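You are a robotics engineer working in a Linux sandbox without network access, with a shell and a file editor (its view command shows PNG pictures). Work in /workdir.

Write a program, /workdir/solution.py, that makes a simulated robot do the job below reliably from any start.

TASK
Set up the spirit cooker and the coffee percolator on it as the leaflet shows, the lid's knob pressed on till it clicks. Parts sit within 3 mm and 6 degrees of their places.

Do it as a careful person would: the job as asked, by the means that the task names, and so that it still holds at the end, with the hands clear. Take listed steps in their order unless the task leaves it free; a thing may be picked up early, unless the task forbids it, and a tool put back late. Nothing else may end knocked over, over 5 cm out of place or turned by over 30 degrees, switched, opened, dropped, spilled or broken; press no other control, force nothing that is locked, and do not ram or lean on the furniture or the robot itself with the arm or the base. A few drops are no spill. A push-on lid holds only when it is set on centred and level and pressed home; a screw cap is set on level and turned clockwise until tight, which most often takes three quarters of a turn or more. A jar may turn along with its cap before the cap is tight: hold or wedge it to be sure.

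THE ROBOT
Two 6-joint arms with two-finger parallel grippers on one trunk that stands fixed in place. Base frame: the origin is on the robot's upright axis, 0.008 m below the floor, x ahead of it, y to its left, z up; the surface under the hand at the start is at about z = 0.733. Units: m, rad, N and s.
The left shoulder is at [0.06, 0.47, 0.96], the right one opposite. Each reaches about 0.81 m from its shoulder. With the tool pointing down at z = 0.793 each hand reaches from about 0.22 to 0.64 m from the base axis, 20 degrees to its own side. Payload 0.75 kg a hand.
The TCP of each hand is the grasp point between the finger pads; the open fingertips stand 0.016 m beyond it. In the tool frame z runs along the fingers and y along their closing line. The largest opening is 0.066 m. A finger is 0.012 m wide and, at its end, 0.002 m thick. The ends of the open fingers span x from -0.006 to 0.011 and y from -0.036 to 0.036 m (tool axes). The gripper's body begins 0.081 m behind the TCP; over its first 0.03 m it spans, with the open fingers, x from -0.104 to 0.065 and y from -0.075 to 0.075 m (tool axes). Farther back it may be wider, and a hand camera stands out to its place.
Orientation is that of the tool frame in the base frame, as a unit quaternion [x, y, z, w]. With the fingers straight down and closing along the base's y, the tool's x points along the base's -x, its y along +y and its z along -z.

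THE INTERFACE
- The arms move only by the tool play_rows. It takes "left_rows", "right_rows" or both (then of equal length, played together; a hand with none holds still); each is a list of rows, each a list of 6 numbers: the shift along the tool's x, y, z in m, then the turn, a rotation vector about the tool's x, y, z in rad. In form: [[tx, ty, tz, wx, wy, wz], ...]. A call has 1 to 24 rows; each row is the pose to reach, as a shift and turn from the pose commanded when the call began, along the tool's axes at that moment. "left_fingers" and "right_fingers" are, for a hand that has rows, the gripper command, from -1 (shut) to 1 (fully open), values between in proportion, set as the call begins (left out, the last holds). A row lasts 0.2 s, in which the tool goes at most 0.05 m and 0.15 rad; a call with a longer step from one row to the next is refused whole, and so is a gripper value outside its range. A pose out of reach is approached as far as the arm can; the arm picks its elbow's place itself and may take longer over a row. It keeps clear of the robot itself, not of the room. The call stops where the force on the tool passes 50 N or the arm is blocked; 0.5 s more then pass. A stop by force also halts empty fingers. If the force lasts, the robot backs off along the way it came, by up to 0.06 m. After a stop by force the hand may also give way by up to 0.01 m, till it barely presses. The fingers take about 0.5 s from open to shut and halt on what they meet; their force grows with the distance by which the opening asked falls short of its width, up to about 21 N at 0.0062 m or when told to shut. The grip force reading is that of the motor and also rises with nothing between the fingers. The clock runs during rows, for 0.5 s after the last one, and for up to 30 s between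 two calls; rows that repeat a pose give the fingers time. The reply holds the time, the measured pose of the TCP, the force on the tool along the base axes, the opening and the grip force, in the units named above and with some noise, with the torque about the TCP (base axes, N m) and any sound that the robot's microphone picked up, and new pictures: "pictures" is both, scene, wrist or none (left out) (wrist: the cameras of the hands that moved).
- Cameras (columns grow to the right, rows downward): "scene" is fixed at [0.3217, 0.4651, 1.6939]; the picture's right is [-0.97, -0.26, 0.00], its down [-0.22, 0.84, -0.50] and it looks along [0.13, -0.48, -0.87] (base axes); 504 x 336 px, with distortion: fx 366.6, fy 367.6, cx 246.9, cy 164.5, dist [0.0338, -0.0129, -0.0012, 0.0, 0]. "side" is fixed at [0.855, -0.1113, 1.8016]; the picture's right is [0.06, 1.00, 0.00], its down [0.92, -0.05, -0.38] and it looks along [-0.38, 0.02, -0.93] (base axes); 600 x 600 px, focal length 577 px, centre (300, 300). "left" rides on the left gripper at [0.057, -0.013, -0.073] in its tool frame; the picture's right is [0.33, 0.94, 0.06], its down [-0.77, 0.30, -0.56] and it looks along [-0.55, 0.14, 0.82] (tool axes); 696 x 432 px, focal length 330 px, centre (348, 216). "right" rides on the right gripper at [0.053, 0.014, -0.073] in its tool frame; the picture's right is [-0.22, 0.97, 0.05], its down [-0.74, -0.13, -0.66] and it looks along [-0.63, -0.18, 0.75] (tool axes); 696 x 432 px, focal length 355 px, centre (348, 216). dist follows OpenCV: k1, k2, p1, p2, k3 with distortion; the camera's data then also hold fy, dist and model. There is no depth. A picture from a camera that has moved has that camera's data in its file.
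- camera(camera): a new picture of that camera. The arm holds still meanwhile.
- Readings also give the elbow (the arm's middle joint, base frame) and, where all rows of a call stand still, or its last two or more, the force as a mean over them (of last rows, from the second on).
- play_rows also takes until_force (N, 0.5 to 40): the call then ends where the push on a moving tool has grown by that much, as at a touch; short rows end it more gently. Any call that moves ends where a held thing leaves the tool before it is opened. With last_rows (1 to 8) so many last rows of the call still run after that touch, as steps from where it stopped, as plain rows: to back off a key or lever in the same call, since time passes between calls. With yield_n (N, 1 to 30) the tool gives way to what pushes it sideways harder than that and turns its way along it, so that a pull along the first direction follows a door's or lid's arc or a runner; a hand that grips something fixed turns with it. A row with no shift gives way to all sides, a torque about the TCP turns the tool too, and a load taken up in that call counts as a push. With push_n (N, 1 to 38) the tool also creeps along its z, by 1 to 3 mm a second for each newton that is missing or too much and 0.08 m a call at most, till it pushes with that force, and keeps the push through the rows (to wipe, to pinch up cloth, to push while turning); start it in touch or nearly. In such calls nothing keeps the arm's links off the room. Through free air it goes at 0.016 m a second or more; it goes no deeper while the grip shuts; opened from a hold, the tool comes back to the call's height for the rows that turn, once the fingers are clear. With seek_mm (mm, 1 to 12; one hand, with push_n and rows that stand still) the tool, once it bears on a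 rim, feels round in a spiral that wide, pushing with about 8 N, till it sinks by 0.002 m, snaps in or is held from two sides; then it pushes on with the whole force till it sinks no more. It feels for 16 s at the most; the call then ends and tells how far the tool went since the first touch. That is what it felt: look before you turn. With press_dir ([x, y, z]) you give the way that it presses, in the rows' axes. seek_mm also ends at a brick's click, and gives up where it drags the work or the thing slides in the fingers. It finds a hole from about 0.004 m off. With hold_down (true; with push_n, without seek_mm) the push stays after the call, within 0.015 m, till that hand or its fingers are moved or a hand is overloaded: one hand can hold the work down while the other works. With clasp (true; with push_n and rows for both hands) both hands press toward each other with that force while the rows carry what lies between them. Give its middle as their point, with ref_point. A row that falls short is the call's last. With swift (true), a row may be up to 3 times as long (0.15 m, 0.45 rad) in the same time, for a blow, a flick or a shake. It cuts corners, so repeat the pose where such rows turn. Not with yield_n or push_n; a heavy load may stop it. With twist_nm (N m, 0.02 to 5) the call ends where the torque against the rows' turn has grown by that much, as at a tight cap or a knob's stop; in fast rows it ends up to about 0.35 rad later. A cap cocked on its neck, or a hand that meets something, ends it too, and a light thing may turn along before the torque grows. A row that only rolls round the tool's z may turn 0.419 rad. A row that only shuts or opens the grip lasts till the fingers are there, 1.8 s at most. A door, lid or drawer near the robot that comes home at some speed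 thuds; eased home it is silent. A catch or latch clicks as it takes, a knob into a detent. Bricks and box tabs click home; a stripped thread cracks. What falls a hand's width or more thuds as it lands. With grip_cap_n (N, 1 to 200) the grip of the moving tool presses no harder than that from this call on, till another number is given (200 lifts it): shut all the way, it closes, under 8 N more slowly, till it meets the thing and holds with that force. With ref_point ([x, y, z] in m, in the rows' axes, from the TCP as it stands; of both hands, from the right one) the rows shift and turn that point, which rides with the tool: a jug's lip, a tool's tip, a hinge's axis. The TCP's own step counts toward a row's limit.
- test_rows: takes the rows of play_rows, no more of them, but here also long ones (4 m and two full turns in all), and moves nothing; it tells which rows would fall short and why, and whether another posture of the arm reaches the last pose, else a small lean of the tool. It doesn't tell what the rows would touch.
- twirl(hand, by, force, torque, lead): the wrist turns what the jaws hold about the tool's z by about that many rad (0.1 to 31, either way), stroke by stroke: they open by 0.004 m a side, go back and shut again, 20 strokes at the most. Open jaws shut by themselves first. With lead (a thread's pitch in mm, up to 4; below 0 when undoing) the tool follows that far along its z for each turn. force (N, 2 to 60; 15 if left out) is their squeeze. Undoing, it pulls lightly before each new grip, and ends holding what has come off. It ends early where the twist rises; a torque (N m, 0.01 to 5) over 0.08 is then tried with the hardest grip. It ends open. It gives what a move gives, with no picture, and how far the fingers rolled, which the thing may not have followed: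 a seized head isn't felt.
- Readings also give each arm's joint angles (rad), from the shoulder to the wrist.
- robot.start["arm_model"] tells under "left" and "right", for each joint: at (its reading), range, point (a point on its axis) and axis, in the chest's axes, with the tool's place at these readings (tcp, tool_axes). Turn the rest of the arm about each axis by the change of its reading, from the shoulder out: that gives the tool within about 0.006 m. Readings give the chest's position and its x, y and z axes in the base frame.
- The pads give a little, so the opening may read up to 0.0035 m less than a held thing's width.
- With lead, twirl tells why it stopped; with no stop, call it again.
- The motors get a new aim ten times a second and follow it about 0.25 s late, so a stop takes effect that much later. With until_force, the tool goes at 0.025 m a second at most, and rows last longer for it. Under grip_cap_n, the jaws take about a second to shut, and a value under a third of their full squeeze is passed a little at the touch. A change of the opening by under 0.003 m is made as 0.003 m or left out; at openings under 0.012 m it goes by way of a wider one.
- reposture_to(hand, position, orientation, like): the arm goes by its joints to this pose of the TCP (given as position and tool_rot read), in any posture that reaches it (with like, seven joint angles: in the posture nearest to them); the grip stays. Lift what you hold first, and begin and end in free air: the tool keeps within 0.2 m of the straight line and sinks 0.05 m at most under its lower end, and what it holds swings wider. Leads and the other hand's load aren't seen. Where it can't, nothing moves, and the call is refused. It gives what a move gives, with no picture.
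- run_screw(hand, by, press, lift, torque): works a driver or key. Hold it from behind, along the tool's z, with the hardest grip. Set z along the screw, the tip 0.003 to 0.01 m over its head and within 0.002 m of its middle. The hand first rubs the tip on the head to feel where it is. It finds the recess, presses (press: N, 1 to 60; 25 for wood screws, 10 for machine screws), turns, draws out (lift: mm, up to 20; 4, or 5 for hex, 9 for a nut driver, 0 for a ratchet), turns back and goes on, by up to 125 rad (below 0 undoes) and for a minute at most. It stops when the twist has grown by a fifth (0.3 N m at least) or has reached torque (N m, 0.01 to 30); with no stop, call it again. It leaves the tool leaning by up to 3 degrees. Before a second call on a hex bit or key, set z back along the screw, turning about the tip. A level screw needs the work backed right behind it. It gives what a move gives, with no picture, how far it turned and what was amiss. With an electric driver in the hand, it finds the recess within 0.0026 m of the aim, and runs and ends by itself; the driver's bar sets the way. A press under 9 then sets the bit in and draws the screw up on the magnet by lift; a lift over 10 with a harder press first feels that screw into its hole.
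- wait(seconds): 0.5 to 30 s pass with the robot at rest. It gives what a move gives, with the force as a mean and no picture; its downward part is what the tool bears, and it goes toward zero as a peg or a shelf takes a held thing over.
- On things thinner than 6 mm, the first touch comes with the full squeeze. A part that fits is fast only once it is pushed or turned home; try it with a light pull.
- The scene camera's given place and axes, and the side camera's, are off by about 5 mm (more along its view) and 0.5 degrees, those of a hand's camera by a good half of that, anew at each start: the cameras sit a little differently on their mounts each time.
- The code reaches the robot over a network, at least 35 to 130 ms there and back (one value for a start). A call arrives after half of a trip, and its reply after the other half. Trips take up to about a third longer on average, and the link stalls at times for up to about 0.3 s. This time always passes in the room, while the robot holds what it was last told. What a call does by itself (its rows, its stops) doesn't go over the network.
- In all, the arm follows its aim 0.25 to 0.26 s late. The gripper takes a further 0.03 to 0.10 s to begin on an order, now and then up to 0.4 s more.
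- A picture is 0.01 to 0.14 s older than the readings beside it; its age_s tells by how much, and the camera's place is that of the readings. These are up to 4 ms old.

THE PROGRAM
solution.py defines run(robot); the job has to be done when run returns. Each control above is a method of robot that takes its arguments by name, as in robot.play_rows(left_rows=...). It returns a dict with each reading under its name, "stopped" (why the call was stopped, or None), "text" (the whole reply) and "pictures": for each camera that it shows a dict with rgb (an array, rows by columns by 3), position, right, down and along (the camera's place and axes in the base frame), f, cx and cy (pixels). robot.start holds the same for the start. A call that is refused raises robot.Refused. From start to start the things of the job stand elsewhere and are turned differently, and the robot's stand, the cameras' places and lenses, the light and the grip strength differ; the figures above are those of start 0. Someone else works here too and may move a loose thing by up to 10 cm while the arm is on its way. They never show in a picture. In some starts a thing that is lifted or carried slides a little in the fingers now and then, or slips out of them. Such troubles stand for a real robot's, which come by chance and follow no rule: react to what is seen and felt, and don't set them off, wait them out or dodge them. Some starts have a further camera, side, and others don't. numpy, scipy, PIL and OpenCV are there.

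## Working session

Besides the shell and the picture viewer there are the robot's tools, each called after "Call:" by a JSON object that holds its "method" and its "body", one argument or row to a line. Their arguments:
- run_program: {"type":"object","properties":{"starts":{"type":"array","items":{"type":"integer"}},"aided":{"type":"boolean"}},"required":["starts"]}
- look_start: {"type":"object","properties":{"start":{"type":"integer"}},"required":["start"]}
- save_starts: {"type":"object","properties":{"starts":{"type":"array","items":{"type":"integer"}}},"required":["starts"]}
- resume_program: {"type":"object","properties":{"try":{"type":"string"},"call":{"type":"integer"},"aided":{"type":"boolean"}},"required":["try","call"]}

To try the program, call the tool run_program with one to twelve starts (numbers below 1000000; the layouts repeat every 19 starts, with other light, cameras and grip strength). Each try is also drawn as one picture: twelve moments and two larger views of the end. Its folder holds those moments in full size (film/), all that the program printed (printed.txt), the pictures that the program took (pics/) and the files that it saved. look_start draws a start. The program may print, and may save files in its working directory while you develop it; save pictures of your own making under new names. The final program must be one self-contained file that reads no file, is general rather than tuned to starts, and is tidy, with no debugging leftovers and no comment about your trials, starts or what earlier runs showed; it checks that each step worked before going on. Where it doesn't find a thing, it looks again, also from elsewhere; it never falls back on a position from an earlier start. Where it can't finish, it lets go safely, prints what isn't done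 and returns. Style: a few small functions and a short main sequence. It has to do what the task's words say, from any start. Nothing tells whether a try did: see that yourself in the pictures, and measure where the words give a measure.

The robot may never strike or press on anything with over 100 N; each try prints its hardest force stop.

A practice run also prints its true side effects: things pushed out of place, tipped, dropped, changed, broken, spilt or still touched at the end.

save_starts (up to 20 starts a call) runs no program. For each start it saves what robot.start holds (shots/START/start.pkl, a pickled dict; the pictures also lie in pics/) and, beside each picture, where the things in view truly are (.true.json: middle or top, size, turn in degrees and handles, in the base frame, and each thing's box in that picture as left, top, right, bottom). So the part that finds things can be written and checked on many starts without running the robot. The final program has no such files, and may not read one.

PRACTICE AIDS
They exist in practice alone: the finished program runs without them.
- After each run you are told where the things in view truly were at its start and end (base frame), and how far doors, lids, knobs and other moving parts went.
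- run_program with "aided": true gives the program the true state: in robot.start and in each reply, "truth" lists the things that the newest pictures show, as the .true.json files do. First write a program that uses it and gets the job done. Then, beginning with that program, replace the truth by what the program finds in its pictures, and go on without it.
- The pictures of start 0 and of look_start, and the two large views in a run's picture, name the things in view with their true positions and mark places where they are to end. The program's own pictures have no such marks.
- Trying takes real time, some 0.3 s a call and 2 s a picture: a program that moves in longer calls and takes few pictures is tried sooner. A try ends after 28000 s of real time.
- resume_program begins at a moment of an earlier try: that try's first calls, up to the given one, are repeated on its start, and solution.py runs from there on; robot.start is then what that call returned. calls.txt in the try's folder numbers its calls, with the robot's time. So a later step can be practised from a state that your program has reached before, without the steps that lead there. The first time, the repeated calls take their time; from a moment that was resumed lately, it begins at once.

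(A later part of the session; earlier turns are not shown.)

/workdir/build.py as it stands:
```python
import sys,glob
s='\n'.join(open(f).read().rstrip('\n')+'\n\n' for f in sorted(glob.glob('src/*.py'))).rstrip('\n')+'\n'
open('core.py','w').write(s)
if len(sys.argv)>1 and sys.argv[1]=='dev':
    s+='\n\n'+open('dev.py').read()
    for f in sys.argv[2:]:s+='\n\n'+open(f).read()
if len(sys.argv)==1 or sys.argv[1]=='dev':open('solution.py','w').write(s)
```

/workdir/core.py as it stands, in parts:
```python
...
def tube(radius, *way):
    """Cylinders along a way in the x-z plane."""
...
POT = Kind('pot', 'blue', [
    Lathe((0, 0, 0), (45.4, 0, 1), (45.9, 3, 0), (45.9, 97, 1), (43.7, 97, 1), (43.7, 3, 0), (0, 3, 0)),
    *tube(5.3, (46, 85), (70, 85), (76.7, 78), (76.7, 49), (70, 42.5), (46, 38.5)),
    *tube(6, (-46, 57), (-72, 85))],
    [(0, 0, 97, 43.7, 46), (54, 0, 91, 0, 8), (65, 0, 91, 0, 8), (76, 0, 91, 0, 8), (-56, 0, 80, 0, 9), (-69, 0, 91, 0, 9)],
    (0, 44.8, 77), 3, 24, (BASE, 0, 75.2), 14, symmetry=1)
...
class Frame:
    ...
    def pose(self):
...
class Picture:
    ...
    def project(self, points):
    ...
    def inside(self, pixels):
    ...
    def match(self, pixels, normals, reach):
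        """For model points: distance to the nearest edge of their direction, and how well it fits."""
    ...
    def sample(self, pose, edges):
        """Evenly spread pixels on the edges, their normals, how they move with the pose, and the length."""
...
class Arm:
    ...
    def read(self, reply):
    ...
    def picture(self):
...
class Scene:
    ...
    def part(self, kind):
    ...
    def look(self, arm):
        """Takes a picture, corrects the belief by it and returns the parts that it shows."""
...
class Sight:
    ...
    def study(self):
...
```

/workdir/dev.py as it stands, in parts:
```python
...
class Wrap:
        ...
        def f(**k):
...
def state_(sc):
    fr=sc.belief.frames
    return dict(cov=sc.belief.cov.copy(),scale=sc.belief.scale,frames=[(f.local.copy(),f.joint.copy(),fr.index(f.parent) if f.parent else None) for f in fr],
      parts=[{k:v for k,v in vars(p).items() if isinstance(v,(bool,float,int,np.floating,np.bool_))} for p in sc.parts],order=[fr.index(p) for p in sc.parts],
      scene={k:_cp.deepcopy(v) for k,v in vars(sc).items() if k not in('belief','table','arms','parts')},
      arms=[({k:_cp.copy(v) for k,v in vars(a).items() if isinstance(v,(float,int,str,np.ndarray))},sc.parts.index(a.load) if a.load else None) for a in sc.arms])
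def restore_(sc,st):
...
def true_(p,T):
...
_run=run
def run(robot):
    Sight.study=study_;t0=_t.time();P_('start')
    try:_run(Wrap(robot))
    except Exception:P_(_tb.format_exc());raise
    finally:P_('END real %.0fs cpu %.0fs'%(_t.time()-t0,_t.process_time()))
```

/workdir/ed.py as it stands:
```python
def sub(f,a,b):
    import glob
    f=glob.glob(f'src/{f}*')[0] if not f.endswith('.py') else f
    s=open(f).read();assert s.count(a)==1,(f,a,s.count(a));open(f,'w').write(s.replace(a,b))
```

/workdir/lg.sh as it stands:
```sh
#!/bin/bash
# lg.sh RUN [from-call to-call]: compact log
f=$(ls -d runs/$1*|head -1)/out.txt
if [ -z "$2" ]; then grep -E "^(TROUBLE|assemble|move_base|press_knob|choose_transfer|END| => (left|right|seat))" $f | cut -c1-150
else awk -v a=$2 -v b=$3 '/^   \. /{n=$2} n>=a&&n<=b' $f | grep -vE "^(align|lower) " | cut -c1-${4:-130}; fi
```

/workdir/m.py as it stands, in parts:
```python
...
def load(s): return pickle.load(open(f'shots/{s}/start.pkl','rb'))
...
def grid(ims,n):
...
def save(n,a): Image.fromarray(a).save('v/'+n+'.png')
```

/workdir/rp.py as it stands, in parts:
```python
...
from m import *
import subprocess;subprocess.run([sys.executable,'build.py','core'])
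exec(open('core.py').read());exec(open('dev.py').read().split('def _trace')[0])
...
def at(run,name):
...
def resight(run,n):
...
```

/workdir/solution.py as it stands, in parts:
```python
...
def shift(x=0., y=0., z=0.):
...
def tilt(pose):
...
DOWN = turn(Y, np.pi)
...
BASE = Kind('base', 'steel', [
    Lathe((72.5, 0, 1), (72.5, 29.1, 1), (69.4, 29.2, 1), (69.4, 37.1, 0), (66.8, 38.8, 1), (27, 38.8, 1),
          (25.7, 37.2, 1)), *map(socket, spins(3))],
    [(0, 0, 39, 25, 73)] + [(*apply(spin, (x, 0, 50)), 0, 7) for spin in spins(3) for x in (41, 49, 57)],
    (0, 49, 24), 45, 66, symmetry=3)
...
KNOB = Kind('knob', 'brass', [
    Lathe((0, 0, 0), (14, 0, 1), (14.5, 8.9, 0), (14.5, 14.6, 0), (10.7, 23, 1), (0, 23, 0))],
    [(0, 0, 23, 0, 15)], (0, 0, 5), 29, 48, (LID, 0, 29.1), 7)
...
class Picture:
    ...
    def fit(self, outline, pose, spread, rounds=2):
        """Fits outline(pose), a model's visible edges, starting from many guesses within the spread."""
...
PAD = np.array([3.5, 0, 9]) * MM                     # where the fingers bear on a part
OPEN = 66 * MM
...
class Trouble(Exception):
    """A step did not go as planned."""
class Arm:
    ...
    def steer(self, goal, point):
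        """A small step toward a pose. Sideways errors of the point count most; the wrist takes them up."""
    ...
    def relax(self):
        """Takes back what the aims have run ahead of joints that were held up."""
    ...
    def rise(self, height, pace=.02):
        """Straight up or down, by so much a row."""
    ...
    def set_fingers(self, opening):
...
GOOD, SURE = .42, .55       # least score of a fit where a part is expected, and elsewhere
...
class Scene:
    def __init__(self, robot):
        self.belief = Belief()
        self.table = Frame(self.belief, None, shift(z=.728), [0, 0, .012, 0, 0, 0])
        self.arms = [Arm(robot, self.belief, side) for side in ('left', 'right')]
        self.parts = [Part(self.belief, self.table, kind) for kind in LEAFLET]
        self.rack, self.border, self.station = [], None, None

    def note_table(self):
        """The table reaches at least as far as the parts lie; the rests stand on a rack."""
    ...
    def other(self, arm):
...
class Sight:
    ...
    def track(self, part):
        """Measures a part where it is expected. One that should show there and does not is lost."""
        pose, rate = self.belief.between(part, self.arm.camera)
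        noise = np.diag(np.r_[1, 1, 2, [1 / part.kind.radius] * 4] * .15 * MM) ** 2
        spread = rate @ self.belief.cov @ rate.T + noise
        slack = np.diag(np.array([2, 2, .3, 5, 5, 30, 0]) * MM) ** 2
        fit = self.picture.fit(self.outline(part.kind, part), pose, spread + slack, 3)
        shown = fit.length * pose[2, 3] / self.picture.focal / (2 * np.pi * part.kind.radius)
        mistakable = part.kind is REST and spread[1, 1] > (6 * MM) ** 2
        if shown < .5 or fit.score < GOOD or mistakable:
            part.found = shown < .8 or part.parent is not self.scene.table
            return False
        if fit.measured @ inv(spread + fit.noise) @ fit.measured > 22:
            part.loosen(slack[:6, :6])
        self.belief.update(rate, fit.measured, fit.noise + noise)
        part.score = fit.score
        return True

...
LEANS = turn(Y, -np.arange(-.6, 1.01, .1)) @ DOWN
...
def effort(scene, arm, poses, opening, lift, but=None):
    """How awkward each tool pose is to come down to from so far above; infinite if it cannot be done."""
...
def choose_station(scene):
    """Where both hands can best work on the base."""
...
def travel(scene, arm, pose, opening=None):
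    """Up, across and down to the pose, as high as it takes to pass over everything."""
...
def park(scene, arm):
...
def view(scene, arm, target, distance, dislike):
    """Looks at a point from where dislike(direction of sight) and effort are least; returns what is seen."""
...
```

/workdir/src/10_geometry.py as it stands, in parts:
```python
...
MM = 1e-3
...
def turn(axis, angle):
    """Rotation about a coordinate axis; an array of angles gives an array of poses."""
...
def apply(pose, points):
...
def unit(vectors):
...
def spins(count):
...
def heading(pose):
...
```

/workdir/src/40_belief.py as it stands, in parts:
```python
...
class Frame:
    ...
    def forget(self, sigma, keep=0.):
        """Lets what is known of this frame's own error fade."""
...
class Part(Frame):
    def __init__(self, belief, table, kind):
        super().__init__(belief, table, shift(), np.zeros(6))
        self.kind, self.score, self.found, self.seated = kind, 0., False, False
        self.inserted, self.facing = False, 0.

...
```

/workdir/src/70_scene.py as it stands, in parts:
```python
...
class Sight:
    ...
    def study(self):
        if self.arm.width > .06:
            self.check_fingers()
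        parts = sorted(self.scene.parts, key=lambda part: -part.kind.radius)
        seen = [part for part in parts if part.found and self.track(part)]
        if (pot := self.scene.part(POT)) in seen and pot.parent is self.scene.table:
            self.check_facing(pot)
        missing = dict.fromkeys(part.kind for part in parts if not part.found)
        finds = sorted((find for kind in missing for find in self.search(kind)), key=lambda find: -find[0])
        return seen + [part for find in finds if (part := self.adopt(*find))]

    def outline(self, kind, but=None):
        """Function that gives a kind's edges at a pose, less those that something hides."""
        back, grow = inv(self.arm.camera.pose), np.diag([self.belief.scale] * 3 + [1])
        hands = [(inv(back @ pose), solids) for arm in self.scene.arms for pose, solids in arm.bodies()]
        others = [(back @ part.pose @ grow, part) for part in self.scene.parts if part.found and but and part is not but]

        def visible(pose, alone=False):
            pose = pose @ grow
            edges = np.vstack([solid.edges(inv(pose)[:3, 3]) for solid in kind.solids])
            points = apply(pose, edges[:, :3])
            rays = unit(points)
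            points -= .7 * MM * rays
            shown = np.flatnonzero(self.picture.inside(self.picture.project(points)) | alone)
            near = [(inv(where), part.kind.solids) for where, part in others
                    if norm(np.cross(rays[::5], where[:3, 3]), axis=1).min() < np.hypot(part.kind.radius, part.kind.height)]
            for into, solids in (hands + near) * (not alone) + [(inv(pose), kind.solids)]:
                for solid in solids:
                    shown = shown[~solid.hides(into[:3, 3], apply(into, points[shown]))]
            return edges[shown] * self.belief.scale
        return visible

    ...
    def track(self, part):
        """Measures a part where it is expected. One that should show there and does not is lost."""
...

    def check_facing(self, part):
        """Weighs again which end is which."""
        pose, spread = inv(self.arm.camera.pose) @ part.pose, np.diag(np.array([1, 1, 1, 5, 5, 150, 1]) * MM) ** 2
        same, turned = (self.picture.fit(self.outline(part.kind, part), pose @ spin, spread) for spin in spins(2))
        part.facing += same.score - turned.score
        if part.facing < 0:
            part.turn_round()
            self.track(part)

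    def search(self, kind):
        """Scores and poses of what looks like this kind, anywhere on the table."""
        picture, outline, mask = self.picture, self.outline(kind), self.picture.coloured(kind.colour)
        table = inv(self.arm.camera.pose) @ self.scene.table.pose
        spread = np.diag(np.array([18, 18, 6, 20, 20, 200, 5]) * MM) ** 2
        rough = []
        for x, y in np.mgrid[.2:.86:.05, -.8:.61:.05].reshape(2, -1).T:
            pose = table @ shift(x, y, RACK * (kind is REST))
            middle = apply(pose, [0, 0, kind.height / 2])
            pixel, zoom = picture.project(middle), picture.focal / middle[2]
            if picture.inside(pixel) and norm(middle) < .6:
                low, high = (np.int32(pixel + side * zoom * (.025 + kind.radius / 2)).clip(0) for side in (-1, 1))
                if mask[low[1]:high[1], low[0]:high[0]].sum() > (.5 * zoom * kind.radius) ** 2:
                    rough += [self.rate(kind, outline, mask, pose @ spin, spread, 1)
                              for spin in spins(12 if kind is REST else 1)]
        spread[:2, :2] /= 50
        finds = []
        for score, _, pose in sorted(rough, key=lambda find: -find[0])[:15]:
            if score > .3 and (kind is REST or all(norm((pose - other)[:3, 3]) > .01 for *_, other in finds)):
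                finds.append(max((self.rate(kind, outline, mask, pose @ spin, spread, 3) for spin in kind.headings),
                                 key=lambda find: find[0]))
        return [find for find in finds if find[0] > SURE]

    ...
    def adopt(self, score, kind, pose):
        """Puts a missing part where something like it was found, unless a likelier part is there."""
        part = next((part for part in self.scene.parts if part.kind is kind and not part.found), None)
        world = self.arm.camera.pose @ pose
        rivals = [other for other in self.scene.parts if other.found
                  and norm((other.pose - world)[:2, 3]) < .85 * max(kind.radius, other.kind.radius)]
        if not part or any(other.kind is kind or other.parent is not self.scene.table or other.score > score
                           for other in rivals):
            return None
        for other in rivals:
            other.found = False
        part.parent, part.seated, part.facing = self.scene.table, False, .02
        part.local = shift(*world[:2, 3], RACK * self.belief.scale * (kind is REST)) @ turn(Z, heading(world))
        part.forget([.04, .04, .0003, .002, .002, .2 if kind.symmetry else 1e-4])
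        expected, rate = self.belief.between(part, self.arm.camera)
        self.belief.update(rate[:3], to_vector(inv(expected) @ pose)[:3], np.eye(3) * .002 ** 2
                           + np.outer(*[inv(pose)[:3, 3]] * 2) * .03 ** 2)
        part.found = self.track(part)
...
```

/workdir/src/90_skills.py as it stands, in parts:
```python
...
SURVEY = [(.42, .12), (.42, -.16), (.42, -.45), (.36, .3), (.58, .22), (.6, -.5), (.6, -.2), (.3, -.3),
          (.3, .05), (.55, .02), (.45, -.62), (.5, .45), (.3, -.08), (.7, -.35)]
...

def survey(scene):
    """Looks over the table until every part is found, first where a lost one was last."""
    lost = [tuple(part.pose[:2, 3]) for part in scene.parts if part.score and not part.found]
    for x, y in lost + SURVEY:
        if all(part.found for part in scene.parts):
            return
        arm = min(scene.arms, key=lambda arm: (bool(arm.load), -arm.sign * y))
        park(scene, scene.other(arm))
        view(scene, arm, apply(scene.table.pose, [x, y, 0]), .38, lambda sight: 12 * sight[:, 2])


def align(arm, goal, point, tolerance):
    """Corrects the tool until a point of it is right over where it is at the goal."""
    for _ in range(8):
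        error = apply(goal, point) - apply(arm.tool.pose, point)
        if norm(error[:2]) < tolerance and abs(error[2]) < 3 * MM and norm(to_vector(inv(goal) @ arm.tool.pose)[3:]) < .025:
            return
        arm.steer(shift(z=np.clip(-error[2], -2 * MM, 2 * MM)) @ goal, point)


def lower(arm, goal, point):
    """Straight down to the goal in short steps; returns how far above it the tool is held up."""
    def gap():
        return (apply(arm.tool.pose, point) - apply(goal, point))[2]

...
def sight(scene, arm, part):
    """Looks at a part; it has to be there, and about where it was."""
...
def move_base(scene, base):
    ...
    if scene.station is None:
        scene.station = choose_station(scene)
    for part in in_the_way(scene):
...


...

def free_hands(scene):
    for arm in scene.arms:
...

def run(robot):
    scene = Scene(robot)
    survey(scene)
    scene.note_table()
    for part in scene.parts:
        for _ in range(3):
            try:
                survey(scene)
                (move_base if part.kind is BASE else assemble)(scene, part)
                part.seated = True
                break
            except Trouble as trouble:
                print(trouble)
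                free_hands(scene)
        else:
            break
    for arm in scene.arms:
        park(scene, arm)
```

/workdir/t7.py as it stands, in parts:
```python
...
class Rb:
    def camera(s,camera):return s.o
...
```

View /workdir/runs/012_start1/film.png

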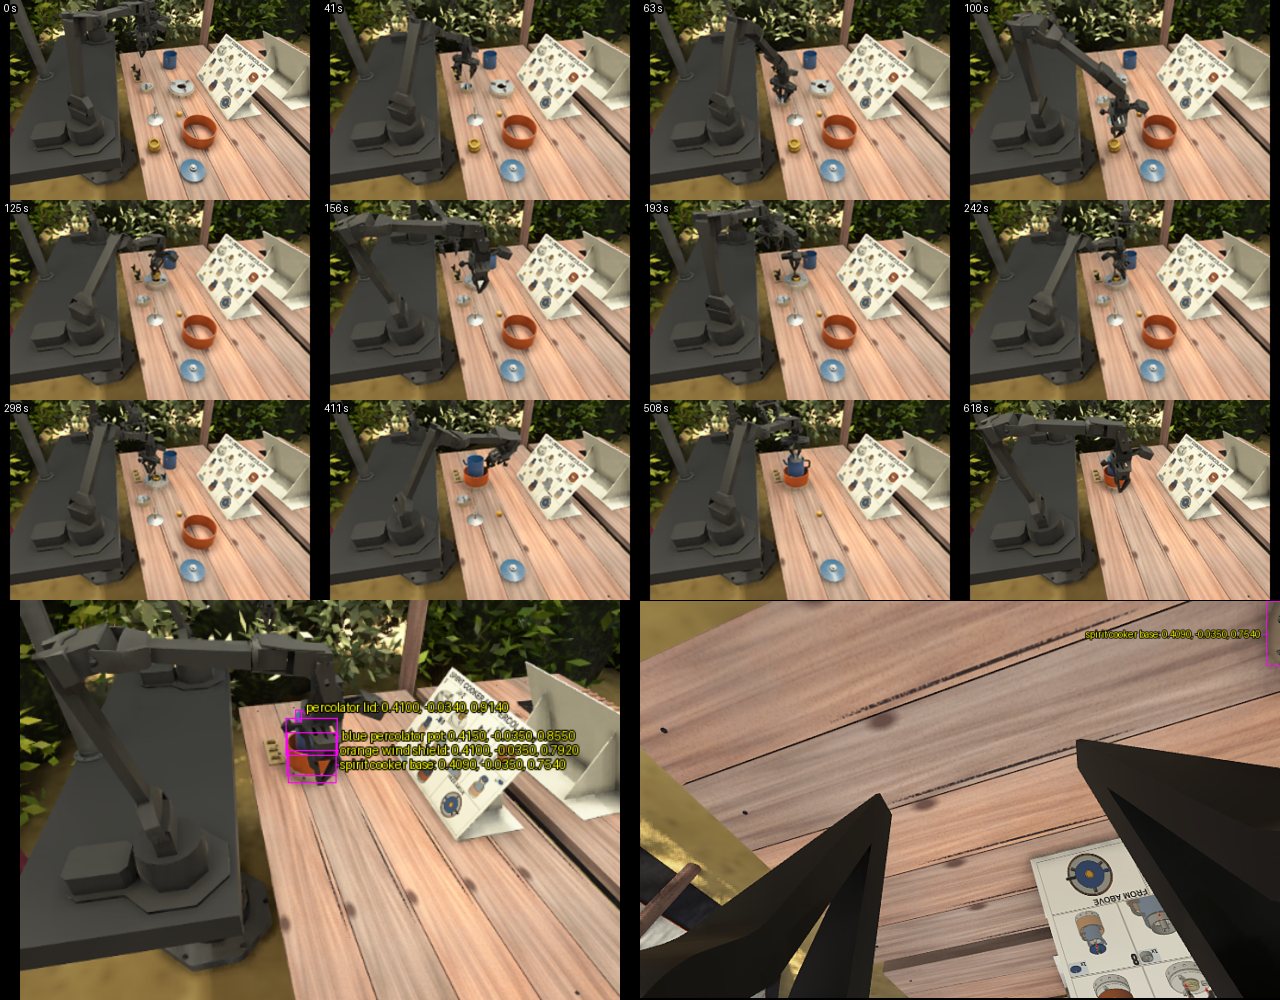

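```bash
cd /workdir && git init -q 2>/dev/null; cp -r src old/src012; grep -E "look|pot6" runs/012_start1/out.txt | awk '/look/{l=$2" "$3} /pot6/{print l,$0}' | sed -n '1,8p;20,60p' | cut -c1-120; ./lg.sh 012 510 540 | grep -vE "^      (rest|stem|bask|shie|base|burn)"
```

```text
0 left       pot6 ok 0.64/945 step[-3.0, -0.7, 0.5] 0.4deg d[7.0, -9.0, 5.0] tilt 0/0
1 right       pot6 ok 0.84/206 step[-9.5, -8.6, -10.2] 3.5deg d[2.0, -13.0, 2.0] tilt 0/0
3 right       pot6 ok 0.85/206 step[-1.2, -0.3, -0.1] 0.1deg d[1.0, -11.0, 1.0] tilt 0/0
4 right       pot6 ok 0.92/151 step[-0.1, -0.0, -0.8] 0.1deg d[1.0, -11.0, 3.0] tilt 0/0
14 left       pot6 ok 0.65/1040 step[-0.9, -0.2, -1.3] 0.3deg d[4.0, -10.0, 1.0] tilt 0/0
17 left       pot6 ok 0.66/1003 step[-0.4, 0.2, -0.4] 0.3deg d[4.0, -10.0, 1.0] tilt 0/0
26 right       pot6 ok 0.71/279 step[-0.2, 0.0, 0.1] 0.1deg d[6.0, -9.0, -1.0] tilt 0/0
29 right       pot6 ok 0.67/888 step[0.1, -0.0, 0.1] 0.6deg d[6.0, -9.0, -1.0] tilt 0/0
54 left       pot6 ok 0.74/1887 step[-1.1, -5.3, 1.0] 0.8deg d[-5.0, -4.0, 0.0] tilt 0/0
55 right       pot6 ok 0.60/1048 step[1.1, 0.8, -0.5] 0.3deg d[-4.0, -5.0, -1.0] tilt 0/0
56 right       pot6 ok 0.67/929 step[0.2, -0.2, 0.0] 0.3deg d[-5.0, -5.0, -1.0] tilt 0/0
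59 right       pot6 -- 0.87/133 d[-5.0, -5.0, -1.0] tilt 0/0
60 left       pot6 ok 0.69/735 step[-0.3, -0.2, -0.1] 0.1deg d[-4.0, -5.0, -1.0] tilt 0/0
61 right       pot6 ok 0.82/322 step[0.3, -0.5, 0.4] 0.2deg d[-5.0, -5.0, -1.0] tilt 0/0
62 right       pot6 ok 0.73/1557 step[-0.6, 0.3, 0.5] 0.3deg d[-6.0, -6.0, -1.0] tilt 0/0
63 left       pot6 ok 0.67/869 MOVED step[-2.6, -0.1, -0.1] 0.1deg d[-5.0, -4.0, -1.0] tilt 0/0
66 right       pot6 ok 0.91/425 step[1.0, 1.5, 0.3] 0.3deg d[-4.0, -4.0, -1.0] tilt 0/0
67 left       pot6 ok 0.61/727 step[0.1, -0.2, 0.1] 0.2deg d[-5.0, -5.0, -1.0] tilt 0/0
68 right       pot6 ok 0.90/607 step[0.6, -0.1, 0.2] 0.0deg d[-5.0, -5.0, -1.0] tilt 0/0
69 right       pot6 ok 0.74/1530 step[1.0, 1.0, -0.0] 0.1deg d[-4.0, -5.0, -1.0] tilt 0/0
70 left       pot6 ok 0.58/793 step[-0.5, -0.0, -0.1] 0.1deg d[-4.0, -5.0, -1.0] tilt 0/0
73 right       pot6 -- 0.88/167 d[-4.0, -5.0, -1.0] tilt 0/0
74 left       pot6 ok 0.54/637 step[-0.0, -0.1, -0.0] 0.2deg d[-4.0, -5.0, -1.0] tilt 0/0
77 left       pot6 ok 0.47/406 step[-0.4, 0.0, 0.2] 0.3deg d[-4.0, -4.0, -1.0] tilt 0/0
81 left       pot6 -- 0.37/361 d[-4.0, -4.0, -1.0] tilt 0/0
84 left       pot6 ok 0.43/416 step[-0.4, -0.1, 0.2] 0.6deg d[-4.0, -4.0, -1.0] tilt 0/0
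   . 510 583.3 r 4 [475.1, -327.0, 747.4] [-3.9, -0.5, -0.2] w 28.2
   . 511 584.7 r 4 [474.7, -327.3, 771.8] [1.8, 1.0, -4.2] w 28.2
place right knob lid call 511
   . 512 586.5 r 6 [473.6, -327.0, 989.0] [0.1, -0.3, -2.9] w 28.2
   . 513 588.9 r 9 [413.9, -33.8, 993.5] [-7.9, -8.8, -2.9] w 28.2
   . 514 590.1 r 3 [412.1, -30.0, 983.3] [5.3, 6.4, 2.4] w 28.2
  look 80 right call 515 0.1s scale 1.0219 table 0.7274 missing []
      lid9 ok 0.71/905 step[-1.0, 0.2, -0.6] 0.2deg d[5.0, 0.0, 0.0] tilt 0/0
      knob10 ok 0.71/353 step[0.8, 0.8, -0.1] 0.8deg d[5.0, 1.0, -2.0] tilt 1/1
   . 516 591.3 r 1 [409.3, -31.1, 969.4] [0.9, 1.9, 3.5] w 28.2
   . 517 592.1 r 1 [408.5, -31.3, 964.8] [2.1, 2.2, 2.6] w 28.2
   . 518 592.9 r 1 [408.6, -31.4, 964.7] [-2.7, -1.2, -0.2] w 28.2
   . 519 593.7 r 1 [409.3, -32.5, 963.3] [4.8, 6.1, 1.8] w 28.2
 => align [-0.7, 0.4, -0.7] rot [0.0, 5.0, 1.0]
view left call 519
   . 520 596.7 l 12 [304.5, 80.0, 1131.9] [-3.6, 5.6, -3.7] w 65.9
  look 81 left call 521 0.2s scale 1.0220 table 0.7274 missing []
      lid9 ok 0.84/378 step[0.1, -0.0, 0.2] 0.1deg d[5.0, 0.0, 0.0] tilt 0/0
      pot6 -- 0.37/361 d[-4.0, -4.0, -1.0] tilt 0/0
      knob10 -- 0.72/36 d[5.0, 1.0, -2.0] tilt 0/1
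  look 82 right call 522 0.1s scale 1.0220 table 0.7274 missing []
      lid9 ok 0.73/784 step[-0.2, -0.1, 0.2] 0.1deg d[5.0, 0.0, 0.0] tilt 0/0
      knob10 ok 0.70/376 step[0.1, 0.0, -0.1] 0.1deg d[6.0, 1.0, -3.0] tilt 1/1
   . 523 598.5 r 1 [409.3, -32.8, 960.2] [4.1, 5.0, 1.8] w 28.2
   . 524 599.2 r 1 [410.6, -33.5, 958.3] [5.2, 6.8, 2.3] w 28.2
 => align [0.5, -0.5, 0.8] rot [1.0, 4.0, -5.0]
   . 525 600.1 r 1 [410.7, -33.2, 953.3] [1.6, 2.0, -0.4] w 28.2
   . 526 600.9 r 1 [410.3, -33.5, 950.5] [3.0, 4.8, 2.3] w 28.2
   . 527 601.7 r 1 [410.8, -33.4, 949.2] [2.6, 3.8, 2.6] w 28.2
   . 528 602.5 r 1 [410.0, -32.8, 946.0] [-0.4, -0.1, 2.7] w 28.2
   . 529 603.3 r 1 [410.2, -32.7, 944.5] [3.4, 4.0, 8.8] w 28.2
 => lower [0.2, 0.5, 0.6] rot [0.0, -1.0, 1.0]
let_go right lid call 529
   . 530 604.9 r 4 [409.9, -32.6, 944.0] [-0.8, 0.6, 1.8] w 48.2
   . 531 606.9 r 7 [409.7, -33.8, 982.2] [-5.5, -5.9, -2.9] w 48.2
  look 83 right call 532 0.1s scale 1.0220 table 0.7274 missing []
      lid9 ok 0.83/607 step[-0.2, 0.2, 0.1] 0.1deg d[5.0, 0.0, 0.0] tilt 0/0
      knob10 ok 0.76/337 step[-0.3, -0.5, 0.2] 0.6deg d[5.0, 0.0, -2.0] tilt 0/0
  look 84 left call 533 0.2s scale 1.0221 table 0.7273 missing []
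      lid9 ok 0.90/288 step[0.3, -0.1, -0.0] 0.1deg d[5.0, 1.0, 0.0] tilt 0/0
      pot6 ok 0.43/416 step[-0.4, -0.1, 0.2] 0.6deg d[-4.0, -4.0, -1.0] tilt 0/0
      knob10 ok 0.81/96 step[-0.2, -0.1, 0.0] 0.2deg d[5.0, 0.0, -2.0] tilt 0/0
 => seat error [-0.3, -0.2, -0.6, 2.8, 4.9, 6.9]
   . 534 609.0 l 3 [304.3, 78.1, 1138.4] [-2.7, 6.4, -3.5] w 65.9
   . 535 612.0 l 12 [345.4, 450.7, 1138.0] [6.1, -0.5, 2.4] w 65.9
   . 536 613.6 l 5 [340.0, 451.3, 1020.7] [0.4, 0.6, 2.6] w 65.9
   . 537 614.8 r 3 [409.1, -34.1, 1001.6] [-7.5, -9.1, -3.8] w 65.9
   . 538 618.1 r 13 [348.0, -447.5, 1022.1] [6.1, 0.7, 1.5] w 65.9
END real 627s cpu 57s
```

```bash
cd /workdir && cat > ov.py <<'E'
import sys
from m import *
d=sorted(glob.glob(f'runs/{sys.argv[1]}*'))[0];ims=[]
for n in sys.argv[2:]:
    im=np.array(Image.open('%s/L/%03d.jpg'%(d,int(n))));cv2.putText(im,n,(5,20),0,.6,(255,255,0),2);ims.append(im)
save('a',grid(ims,min(2,len(ims))))
E
python ov.py 012 17 48 52 55 63 84
```

```text
(no output)
```

View /workdir/v/a.png

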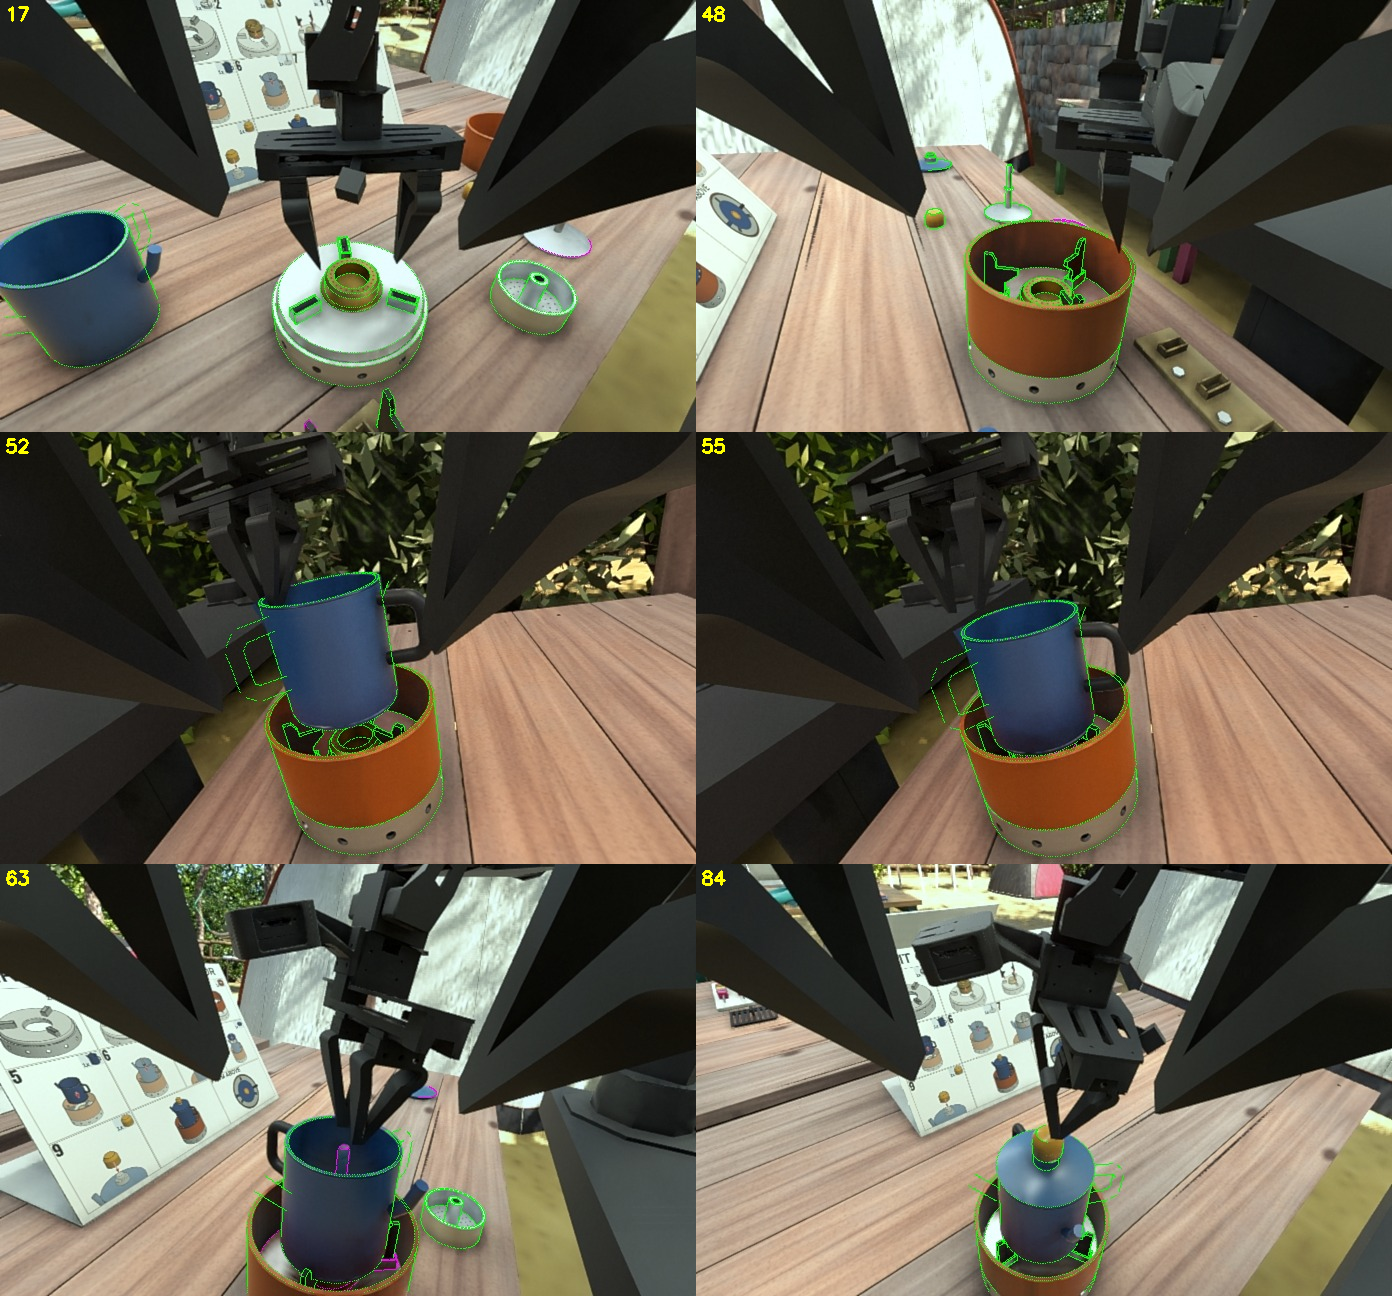

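```bash
cd /workdir && cat > t.py <<'E'
from rp import *
ims=[]
for n in range(85):
    sc,st=at('012','%03d'%min(n+1,84));p=sc.part(POT)
    sc0,st0=at('012','%03d'%n);T=[t for t in st0['truth'] if t['name'].endswith('pot')]
    if not T or n==0:continue
    arm=sc0.arms[st0['side']=='right'];p=sc0.part(POT)
    W=p.pose@turn(Z,np.radians(T[0]['yaw'])-heading(p.pose));eye=apply(inv(W),arm.camera.pose[:3,3])-[0,0,.07]
    if abs(unit(eye)[1])<.5:continue
    v=resight('012',n);v.study();p=v.scene.part(POT);W=p.pose@turn(Z,np.radians(T[0]['yaw'])-heading(p.pose))
    gz,gx=np.mgrid[105:15:-.4,-90:90:.4];P=np.dstack([gx,0*gx,gz])*MM*v.belief.scale
    u=v.picture.project(apply(inv(v.arm.camera.pose)@W,P)).astype('f')
    if v.picture.inside(u).mean()<.8:continue
    im=cv2.remap(v.picture.rgb,u,None,cv2.INTER_CUBIC);im=np.uint8(255*(im.clip(0,255)/255)**.7)
    for x in range(-80,90,10):
        for z in range(20,110,10):im[int((105-z)/.4),int((x+90)/.4)]=(255,255,0)
    cv2.putText(im,str(n),(5,20),0,.6,(255,255,0),2);ims.append(im)
print(len(ims));save('a',grid(ims[::max(1,len(ims)//9)][:9],3))
E
python t.py
```

```text
13
```

View /workdir/v/a.png

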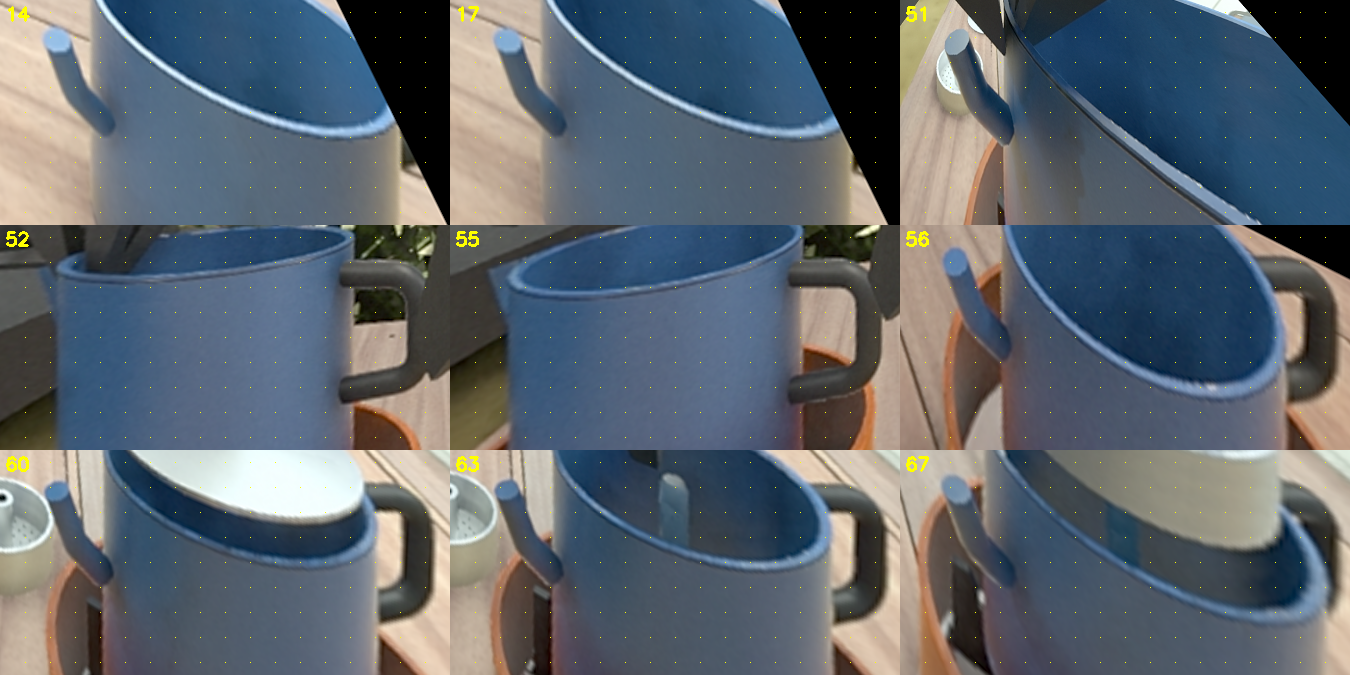

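```bash
cd /workdir && cat > t.py <<'E'
from ed import sub
sub('30',"""    *tube(5.3, (46, 85), (70, 85), (76.7, 78), (76.7, 49), (70, 42.5), (46, 38.5)),
    *tube(6, (-46, 57), (-72, 85))],""","""    *tube(5.1, (46, 85), (70, 85), (76.7, 78), (76.7, 49), (70, 42.5), (46, 38.5)),
    *tube(4.6, (-45, 52), (-59.5, 67), (-67, 88.5))],""")
sub('30',"(-69, 0, 91, 0, 9)","(-66, 0, 91, 0, 8)")
s=open('src/40_belief.py').read();a=s.index('        self.inserted, self.facing')
open('src/40_belief.py','w').write(s[:a]+'''        self.votes = np.zeros(120)      # for each heading

    def heading_clear(self):
        votes = np.roll(self.votes, -self.votes.argmax())
        return votes[0] - votes[6:-5].max() > .06
''')
sub('70','''        if (pot := self.scene.part(POT)) in seen and pot.parent is self.scene.table:
            self.check_facing(pot)
''','')
sub('70','''        return seen + [part for find in finds if (part := self.adopt(*find))]
''','''        seen += [part for find in finds if (part := self.adopt(*find))]
        if (pot := self.scene.part(POT)) in seen and not pot.heading_clear():
            self.vote(pot)
        return seen
''')
s=open('src/70_scene.py').read();a=s.index('    def check_facing');b=s.index('    def search')
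open('src/70_scene.py','w').write(s[:a]+'''    def vote(self, pot):
        """Handle and spout are small beside the pot's body, so they alone vote on its heading."""
        outline, turns = self.outline(POT, pot, POT.solids[1:]), spins(len(pot.votes))
        pot.local = pot.local @ turn(Z, -heading(pot.local))
        for i, pose in enumerate(inv(self.arm.camera.pose) @ pot.pose @ turns):
            if len(edges := outline(pose)):
                pixels, normals, _, length = self.picture.sample(pose, edges)
                pot.votes[i] += (self.picture.match(pixels, normals, 1.8)[1].mean() - .35) * length * pose[2, 3] / self.picture.focal
        pot.local = pot.local @ turns[pot.votes.argmax()]
        pot.forget([.005, .005, .0003, .002, .002, .03])
        self.track(pot)

'''+s[b:])
sub('70',"def outline(self, kind, but=None):","def outline(self, kind, but=None, only=None):")
sub('70',"for solid in kind.solids])","for solid in only or kind.solids])")
sub('70',"part.parent, part.seated, part.facing = self.scene.table, False, .02","part.parent, part.seated, part.votes[:] = self.scene.table, False, 0")
E
python t.py; cat >> rp.py <<'E'
class Old:
    def __init__(s,st):s.start=pickle.load(open(f'runs/007_start{st}/start.pkl','rb'));s.log=pickle.load(open(f'runs/007_start{st}/log.pkl','rb'))
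    def camera(s,camera):return dict(pictures={camera:s.cur})
E
cat > t.py <<'E'
from rp import *
r=Old(0);print({k:str(v)[:60] for k,v in r.log[0].items()})
E
python t.py
```

```text
{'tag': 'survey', 'hand': 'left', 'cam': 'left', 'o': "{'stopped': None, 'text': 'taken', 'taken': '', 'truth': [{'", 'cq': '[-0.44275459  0.44650536  1.11698699 -0.04912972  2.07589338', 'q': '[-0.43618854  0.43451068  1.11655801 -0.05446842  2.07914987', 'last': '{\'stopped\': None, \'text\': "time_s: 6.5\\nleft_position: [0.40'}
```

```bash
cd /workdir && cat > t9.py <<'E'
from rp import *
for s in eval(sys.argv[1]):
    r=Old(s);sc=Scene(r);out=[];TT={}
    for e in r.log:
        if e['cam'] not in('left','right'):continue
        arm=sc.arms[e['cam']=='right']
        for a in sc.arms:a.read(e['last'])
        r.cur=e['o']['pictures'][e['cam']];t0=time.time();seen=sc.look(arm);p=sc.part(POT)
        for t in e['o']['truth']:TT[t['name'],tuple(t['centre'])]=t
        T=[t for t in e['o']['truth'] if t['name'].endswith('pot')]
        if p in seen and T:
            v=np.roll(p.votes,-p.votes.argmax());out.append('%.0f(%.3f)'%((np.degrees(heading(p.pose))-T[0]['yaw']+180)%360-180,v[0]-v[6:-5].max()))
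    print(s,out,'missing',[p.kind.name for p in sc.parts if not p.found],'bad',[p.kind.name+true_(p,list(TT.values())) for p in sc.parts if p.found and norm(eval(true_(p,list(TT.values())).split(' tilt')[0][2:] or '[99]'))>15],flush=True)
E
cat > par.sh <<'E'
#!/bin/bash
OMP_NUM_THREADS=1 OPENBLAS_NUM_THREADS=1 python $1 "$2" > /tmp/a 2>&1 & sleep 1; OMP_NUM_THREADS=1 OPENBLAS_NUM_THREADS=1 python $1 "$3" > /tmp/b 2>&1; wait; cat /tmp/a /tmp/b
E
chmod +x par.sh; ./par.sh t9.py "range(6)" "range(6,12)"
```

```text
0 [] missing ['burner', 'pot', 'stem'] bad []
1 ['-3(0.075)', '-2(0.075)', '-2(0.075)'] missing ['pot rest'] bad []
2 ['162(0.004)'] missing ['pot rest'] bad []
3 ['-0(0.018)', '1(0.038)'] missing ['pot rest', 'basket'] bad []
4 ['-1(0.007)'] missing [] bad ['knob d[-73.0, 127.0, 1.0] tilt 0/0']
5 ['-0(0.066)'] missing ['pot rest', 'pot rest', 'stem'] bad []
6 ['2(0.006)', '-1(0.047)'] missing ['basket'] bad ['knob d[365.0, 155.0, 0.0] tilt 0/0']
7 [] missing ['pot'] bad []
8 ['3(0.033)', '1(0.045)'] missing ['pot rest', 'pot rest'] bad []
9 ['-3(0.101)', '-1(0.101)'] missing ['pot rest', 'pot rest', 'lid'] bad ['pot rest d[-102.0, 62.0, -4.0] tilt 0/0']
10 ['2(0.006)'] missing ['basket'] bad []
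11 ['-2(0.099)'] missing ['basket'] bad ['lid d[-15.0, -7.0, -4.0] tilt 0/0']
```

```bash
cd /workdir && cat > t.py <<'E'
from ed import sub
sub('40',"> .06","> .04")
sub('40','''        self.votes = np.zeros(120)      # for each heading
''','''        self.ray, self.confirmed = np.zeros(3), False       # along which it was seen; whether also from elsewhere
        self.votes = np.zeros(120)                          # for each heading
''')
sub('40',"return votes[0] - votes[6:-5].max()","return self.kind is not POT or votes[0] - votes[6:-5].max()")
sub('70','''        part.score = fit.score
''','''        ray = unit((part.pose - self.arm.camera.pose)[:3, 3])
        if norm(ray - part.ray) > .3 and fit.score > SURE:
            part.ray, part.confirmed = ray, part.found
        part.score = fit.score
''')
sub('70',"part.parent, part.seated, part.votes[:] = self.scene.table, False, 0","part.parent, part.seated, part.confirmed, part.votes[:] = self.scene.table, False, False, 0\n        part.ray = unit((world - self.arm.camera.pose)[:3, 3])")
sub('70',"self.rack, self.border, self.station = [], None, None","self.rack, self.border, self.station, self.clicked = [], None, None, False")
s=open('src/90_skills.py').read();a=s.index('def survey');b=s.index('def align')
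s=s[:a]+'''def survey(scene):
    """Looks over the table, first where a lost part was last, until every part is seen from two sides."""
    spots = [tuple(part.pose[:2, 3]) for part in scene.parts if part.score and not part.found] + SURVEY * 2
    for count in range(40):
        doubtful = [part for part in scene.parts if part.found and not (part.confirmed and part.heading_clear())]
        missing = [part.kind.name for part in scene.parts if not part.found]
        if not doubtful and not missing:
            return
        side = np.array([np.cos(2.4 * count), np.sin(2.4 * count), 0])
        if doubtful and (count % 3 or not missing) and (count > 2 or scene.rack):
            part = doubtful[count % len(doubtful)]
            (x, y), distance = part.pose[:2, 3], .2 + 2 * part.kind.radius
            def dislike(ray): return 8 * (ray[:, 2] + .8) ** 2 - 8 * norm(ray - part.ray, axis=1).clip(0, .6) + ray @ side
        else:
            (x, y), distance = spots[0], .38
            spots = spots[1:] + spots[:1]
            def dislike(ray): return 12 * ray[:, 2] + ray @ side * min(5, count / 3)
        arm = min(scene.arms, key=lambda arm: (bool(arm.load), -arm.sign * y))
        park(scene, scene.other(arm))
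        view(scene, arm, apply(scene.table.pose, [x, y, .02]), distance, dislike)
    raise Trouble(f"cannot make out: {', '.join(missing + [part.kind.name for part in doubtful])}")


'''+s[b:]
a=s.index('def free_hands')
s=s[:a]+'''def press_knob(scene, knob):
    """Presses on the knob with the shut fingertips, harder and harder, until it clicks."""
    tip = PAD + [0, 0, 7 * MM]
    pushes = shift(z=KNOB.height * scene.belief.scale) @ (spins(24)[:, None] @ LEANS).reshape(-1, 4, 4) @ shift(*-tip)
    costs = np.array([effort(scene, arm, knob.pose @ pushes, 0, .04, knob) for arm in scene.arms]) + 5 * tilt(pushes @ DOWN)
    arm, push = scene.arms[costs.min(1).argmin()], pushes[costs.min(0).argmin()]
    park(scene, scene.other(arm))
    travel(scene, arm, shift(z=.03) @ knob.pose @ push, OPEN)
    sight(scene, arm, knob)
    arm.set_fingers(0)
    align(arm, shift(z=.008) @ knob.pose @ push, tip, MM)
    unloaded, arm.strain, touch = arm.force[2], np.zeros(6), knob.pose @ push
    for _ in range(70):
        arm.steer(shift(z=(arm.tool.pose - touch)[2, 3] - 3.5 * MM) @ touch, tip)
        scene.clicked |= arm.clicked
        if scene.clicked or arm.force[2] - unloaded > 38 or norm(arm.force) > 45:
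            break
    arm.relax()
    arm.rise(.04)
    if not scene.clicked:
        raise Trouble('the knob has not clicked')


'''+s[a:]
a=s.index('def run')
s=s[:a]+'''def run(robot):
    scene, troubles = Scene(robot), 0
    while troubles < 4:
        part = next((part for part in scene.parts if not part.seated), None)
        if not part and scene.clicked:
            break
        try:
            survey(scene)
            if not part:
                press_knob(scene, scene.part(KNOB))
            else:
                (move_base if part.kind is BASE else assemble)(scene, part)
                part.seated, troubles = True, 0
        except Trouble as trouble:
            print(trouble)
            troubles += 1
            free_hands(scene)
    for arm in scene.arms:
        park(scene, arm)
'''
s=s.replace('''        scene.station = choose_station(scene)''','''        scene.note_table()
        scene.station = choose_station(scene)''')
open('src/90_skills.py','w').write(s)
sub('dev.py','''    try:_run(Wrap(robot))''','''    w=Wrap(robot)
    if 'RESUME_' in globals():
        import base64,zlib
        st,w.start,_S['n']=_pk.loads(zlib.decompress(base64.b64decode(RESUME_)));init=Scene.__init__
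        def init_(s,r):
            init(s,r);restore_(s,st);o=r.wait(seconds=.5)
            for a in s.arms:a.read(o)
            for p,d in zip(s.parts,st['parts']):
                if 'votes' not in d:p.confirmed=True;p.votes[0]=1
        Scene.__init__=init_
    try:_run(w)''')
sub('dev.py',"{k:v for k,v in vars(p).items() if isinstance(v,(bool,float,int,np.floating,np.bool_))}","{k:_cp.copy(v) for k,v in vars(p).items() if isinstance(v,(bool,float,int,np.floating,np.bool_,np.ndarray))}")
s=open('build.py').read().replace("    for f in sys.argv[2:]:s+='\\n\\n'+open(f).read()","""    for f in sys.argv[2:]:
        if '@' not in f:s+='\\n\\n'+open(f).read();continue
        import pickle,base64,zlib
        run,name,*call=f.split('@');d=glob.glob(f'runs/{run}*')[0];st=pickle.load(open(f'{d}/L/{name}.pkl','rb'))
        start=pickle.load(open('shots/0/start.pkl','rb'))
        for p in start['pictures'].values():del p['rgb']
        s+='\\nRESUME_=%r\\n'%base64.b64encode(zlib.compress(pickle.dumps((st.get('state',st),start,int(call[0] if call else name[2:])))))""")
open('build.py','w').write(s)
E
python t.py; python build.py dev 012@084@533; ls -la solution.py
```

```text
-rw-r--r-- 1 agent agent 298151 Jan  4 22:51 solution.py
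```

Call:
{"method": "resume_program", "body": {
  "try": "012_start1",
  "call": 533,
  "aided": true
}}

```text
start 1: the program ran to its end; ended at 784 s after 183 calls; force stops 0; side effects: none; picture: runs/013_start1/film.png
truly, at the start (base frame, m): spirit cooker base middle [0.543, -0.134, 0.754], turned -56.0 degrees; brass spirit burner middle [0.316, -0.51, 0.75], turned -86.0 degrees; pot rest middle [0.285, 0.13, 0.762], turned 20.0 degrees; pot rest middle [0.31, 0.065, 0.762], turned 7.0 degrees; pot rest middle [0.296, 0.016, 0.762], turned -10.0 degrees; orange wind shield middle [0.525, -0.479, 0.762], turned -171.0 degrees; blue percolator pot middle [0.544, 0.165, 0.778], turned 58.0 degrees; percolator stem middle [0.35, -0.339, 0.773], turned 4.0 degrees; percolator basket middle [0.341, -0.086, 0.748], turned -49.0 degrees; percolator lid middle [0.445, -0.644, 0.747], turned -139.0 degrees; amber lid knob middle [0.477, -0.329, 0.74], turned -64.0 degrees
truly, at the end (base frame, m): spirit cooker base middle [0.41, -0.035, 0.754], turned 0.0 degrees; brass spirit burner middle [0.41, -0.035, 0.764], turned -113.0 degrees; pot rest middle [0.41, 0.01, 0.793], turned 90.0 degrees; pot rest middle [0.449, -0.056, 0.793], turned -30.0 degrees; pot rest middle [0.371, -0.057, 0.793], turned -150.0 degrees; orange wind shield middle [0.41, -0.034, 0.792], turned -110.0 degrees; blue percolator pot middle [0.417, -0.033, 0.855], turned -11.0 degrees; percolator stem middle [0.411, -0.032, 0.854], turned 62.0 degrees; percolator basket middle [0.41, -0.032, 0.878], turned 31.0 degrees; percolator lid middle [0.411, -0.033, 0.914], turned -62.0 degrees; amber lid knob middle [0.411, -0.033, 0.938], turned -31.0 degrees
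the knob has not clicked
the knob has not clicked
the knob has not clicked
the knob has not clicked
```

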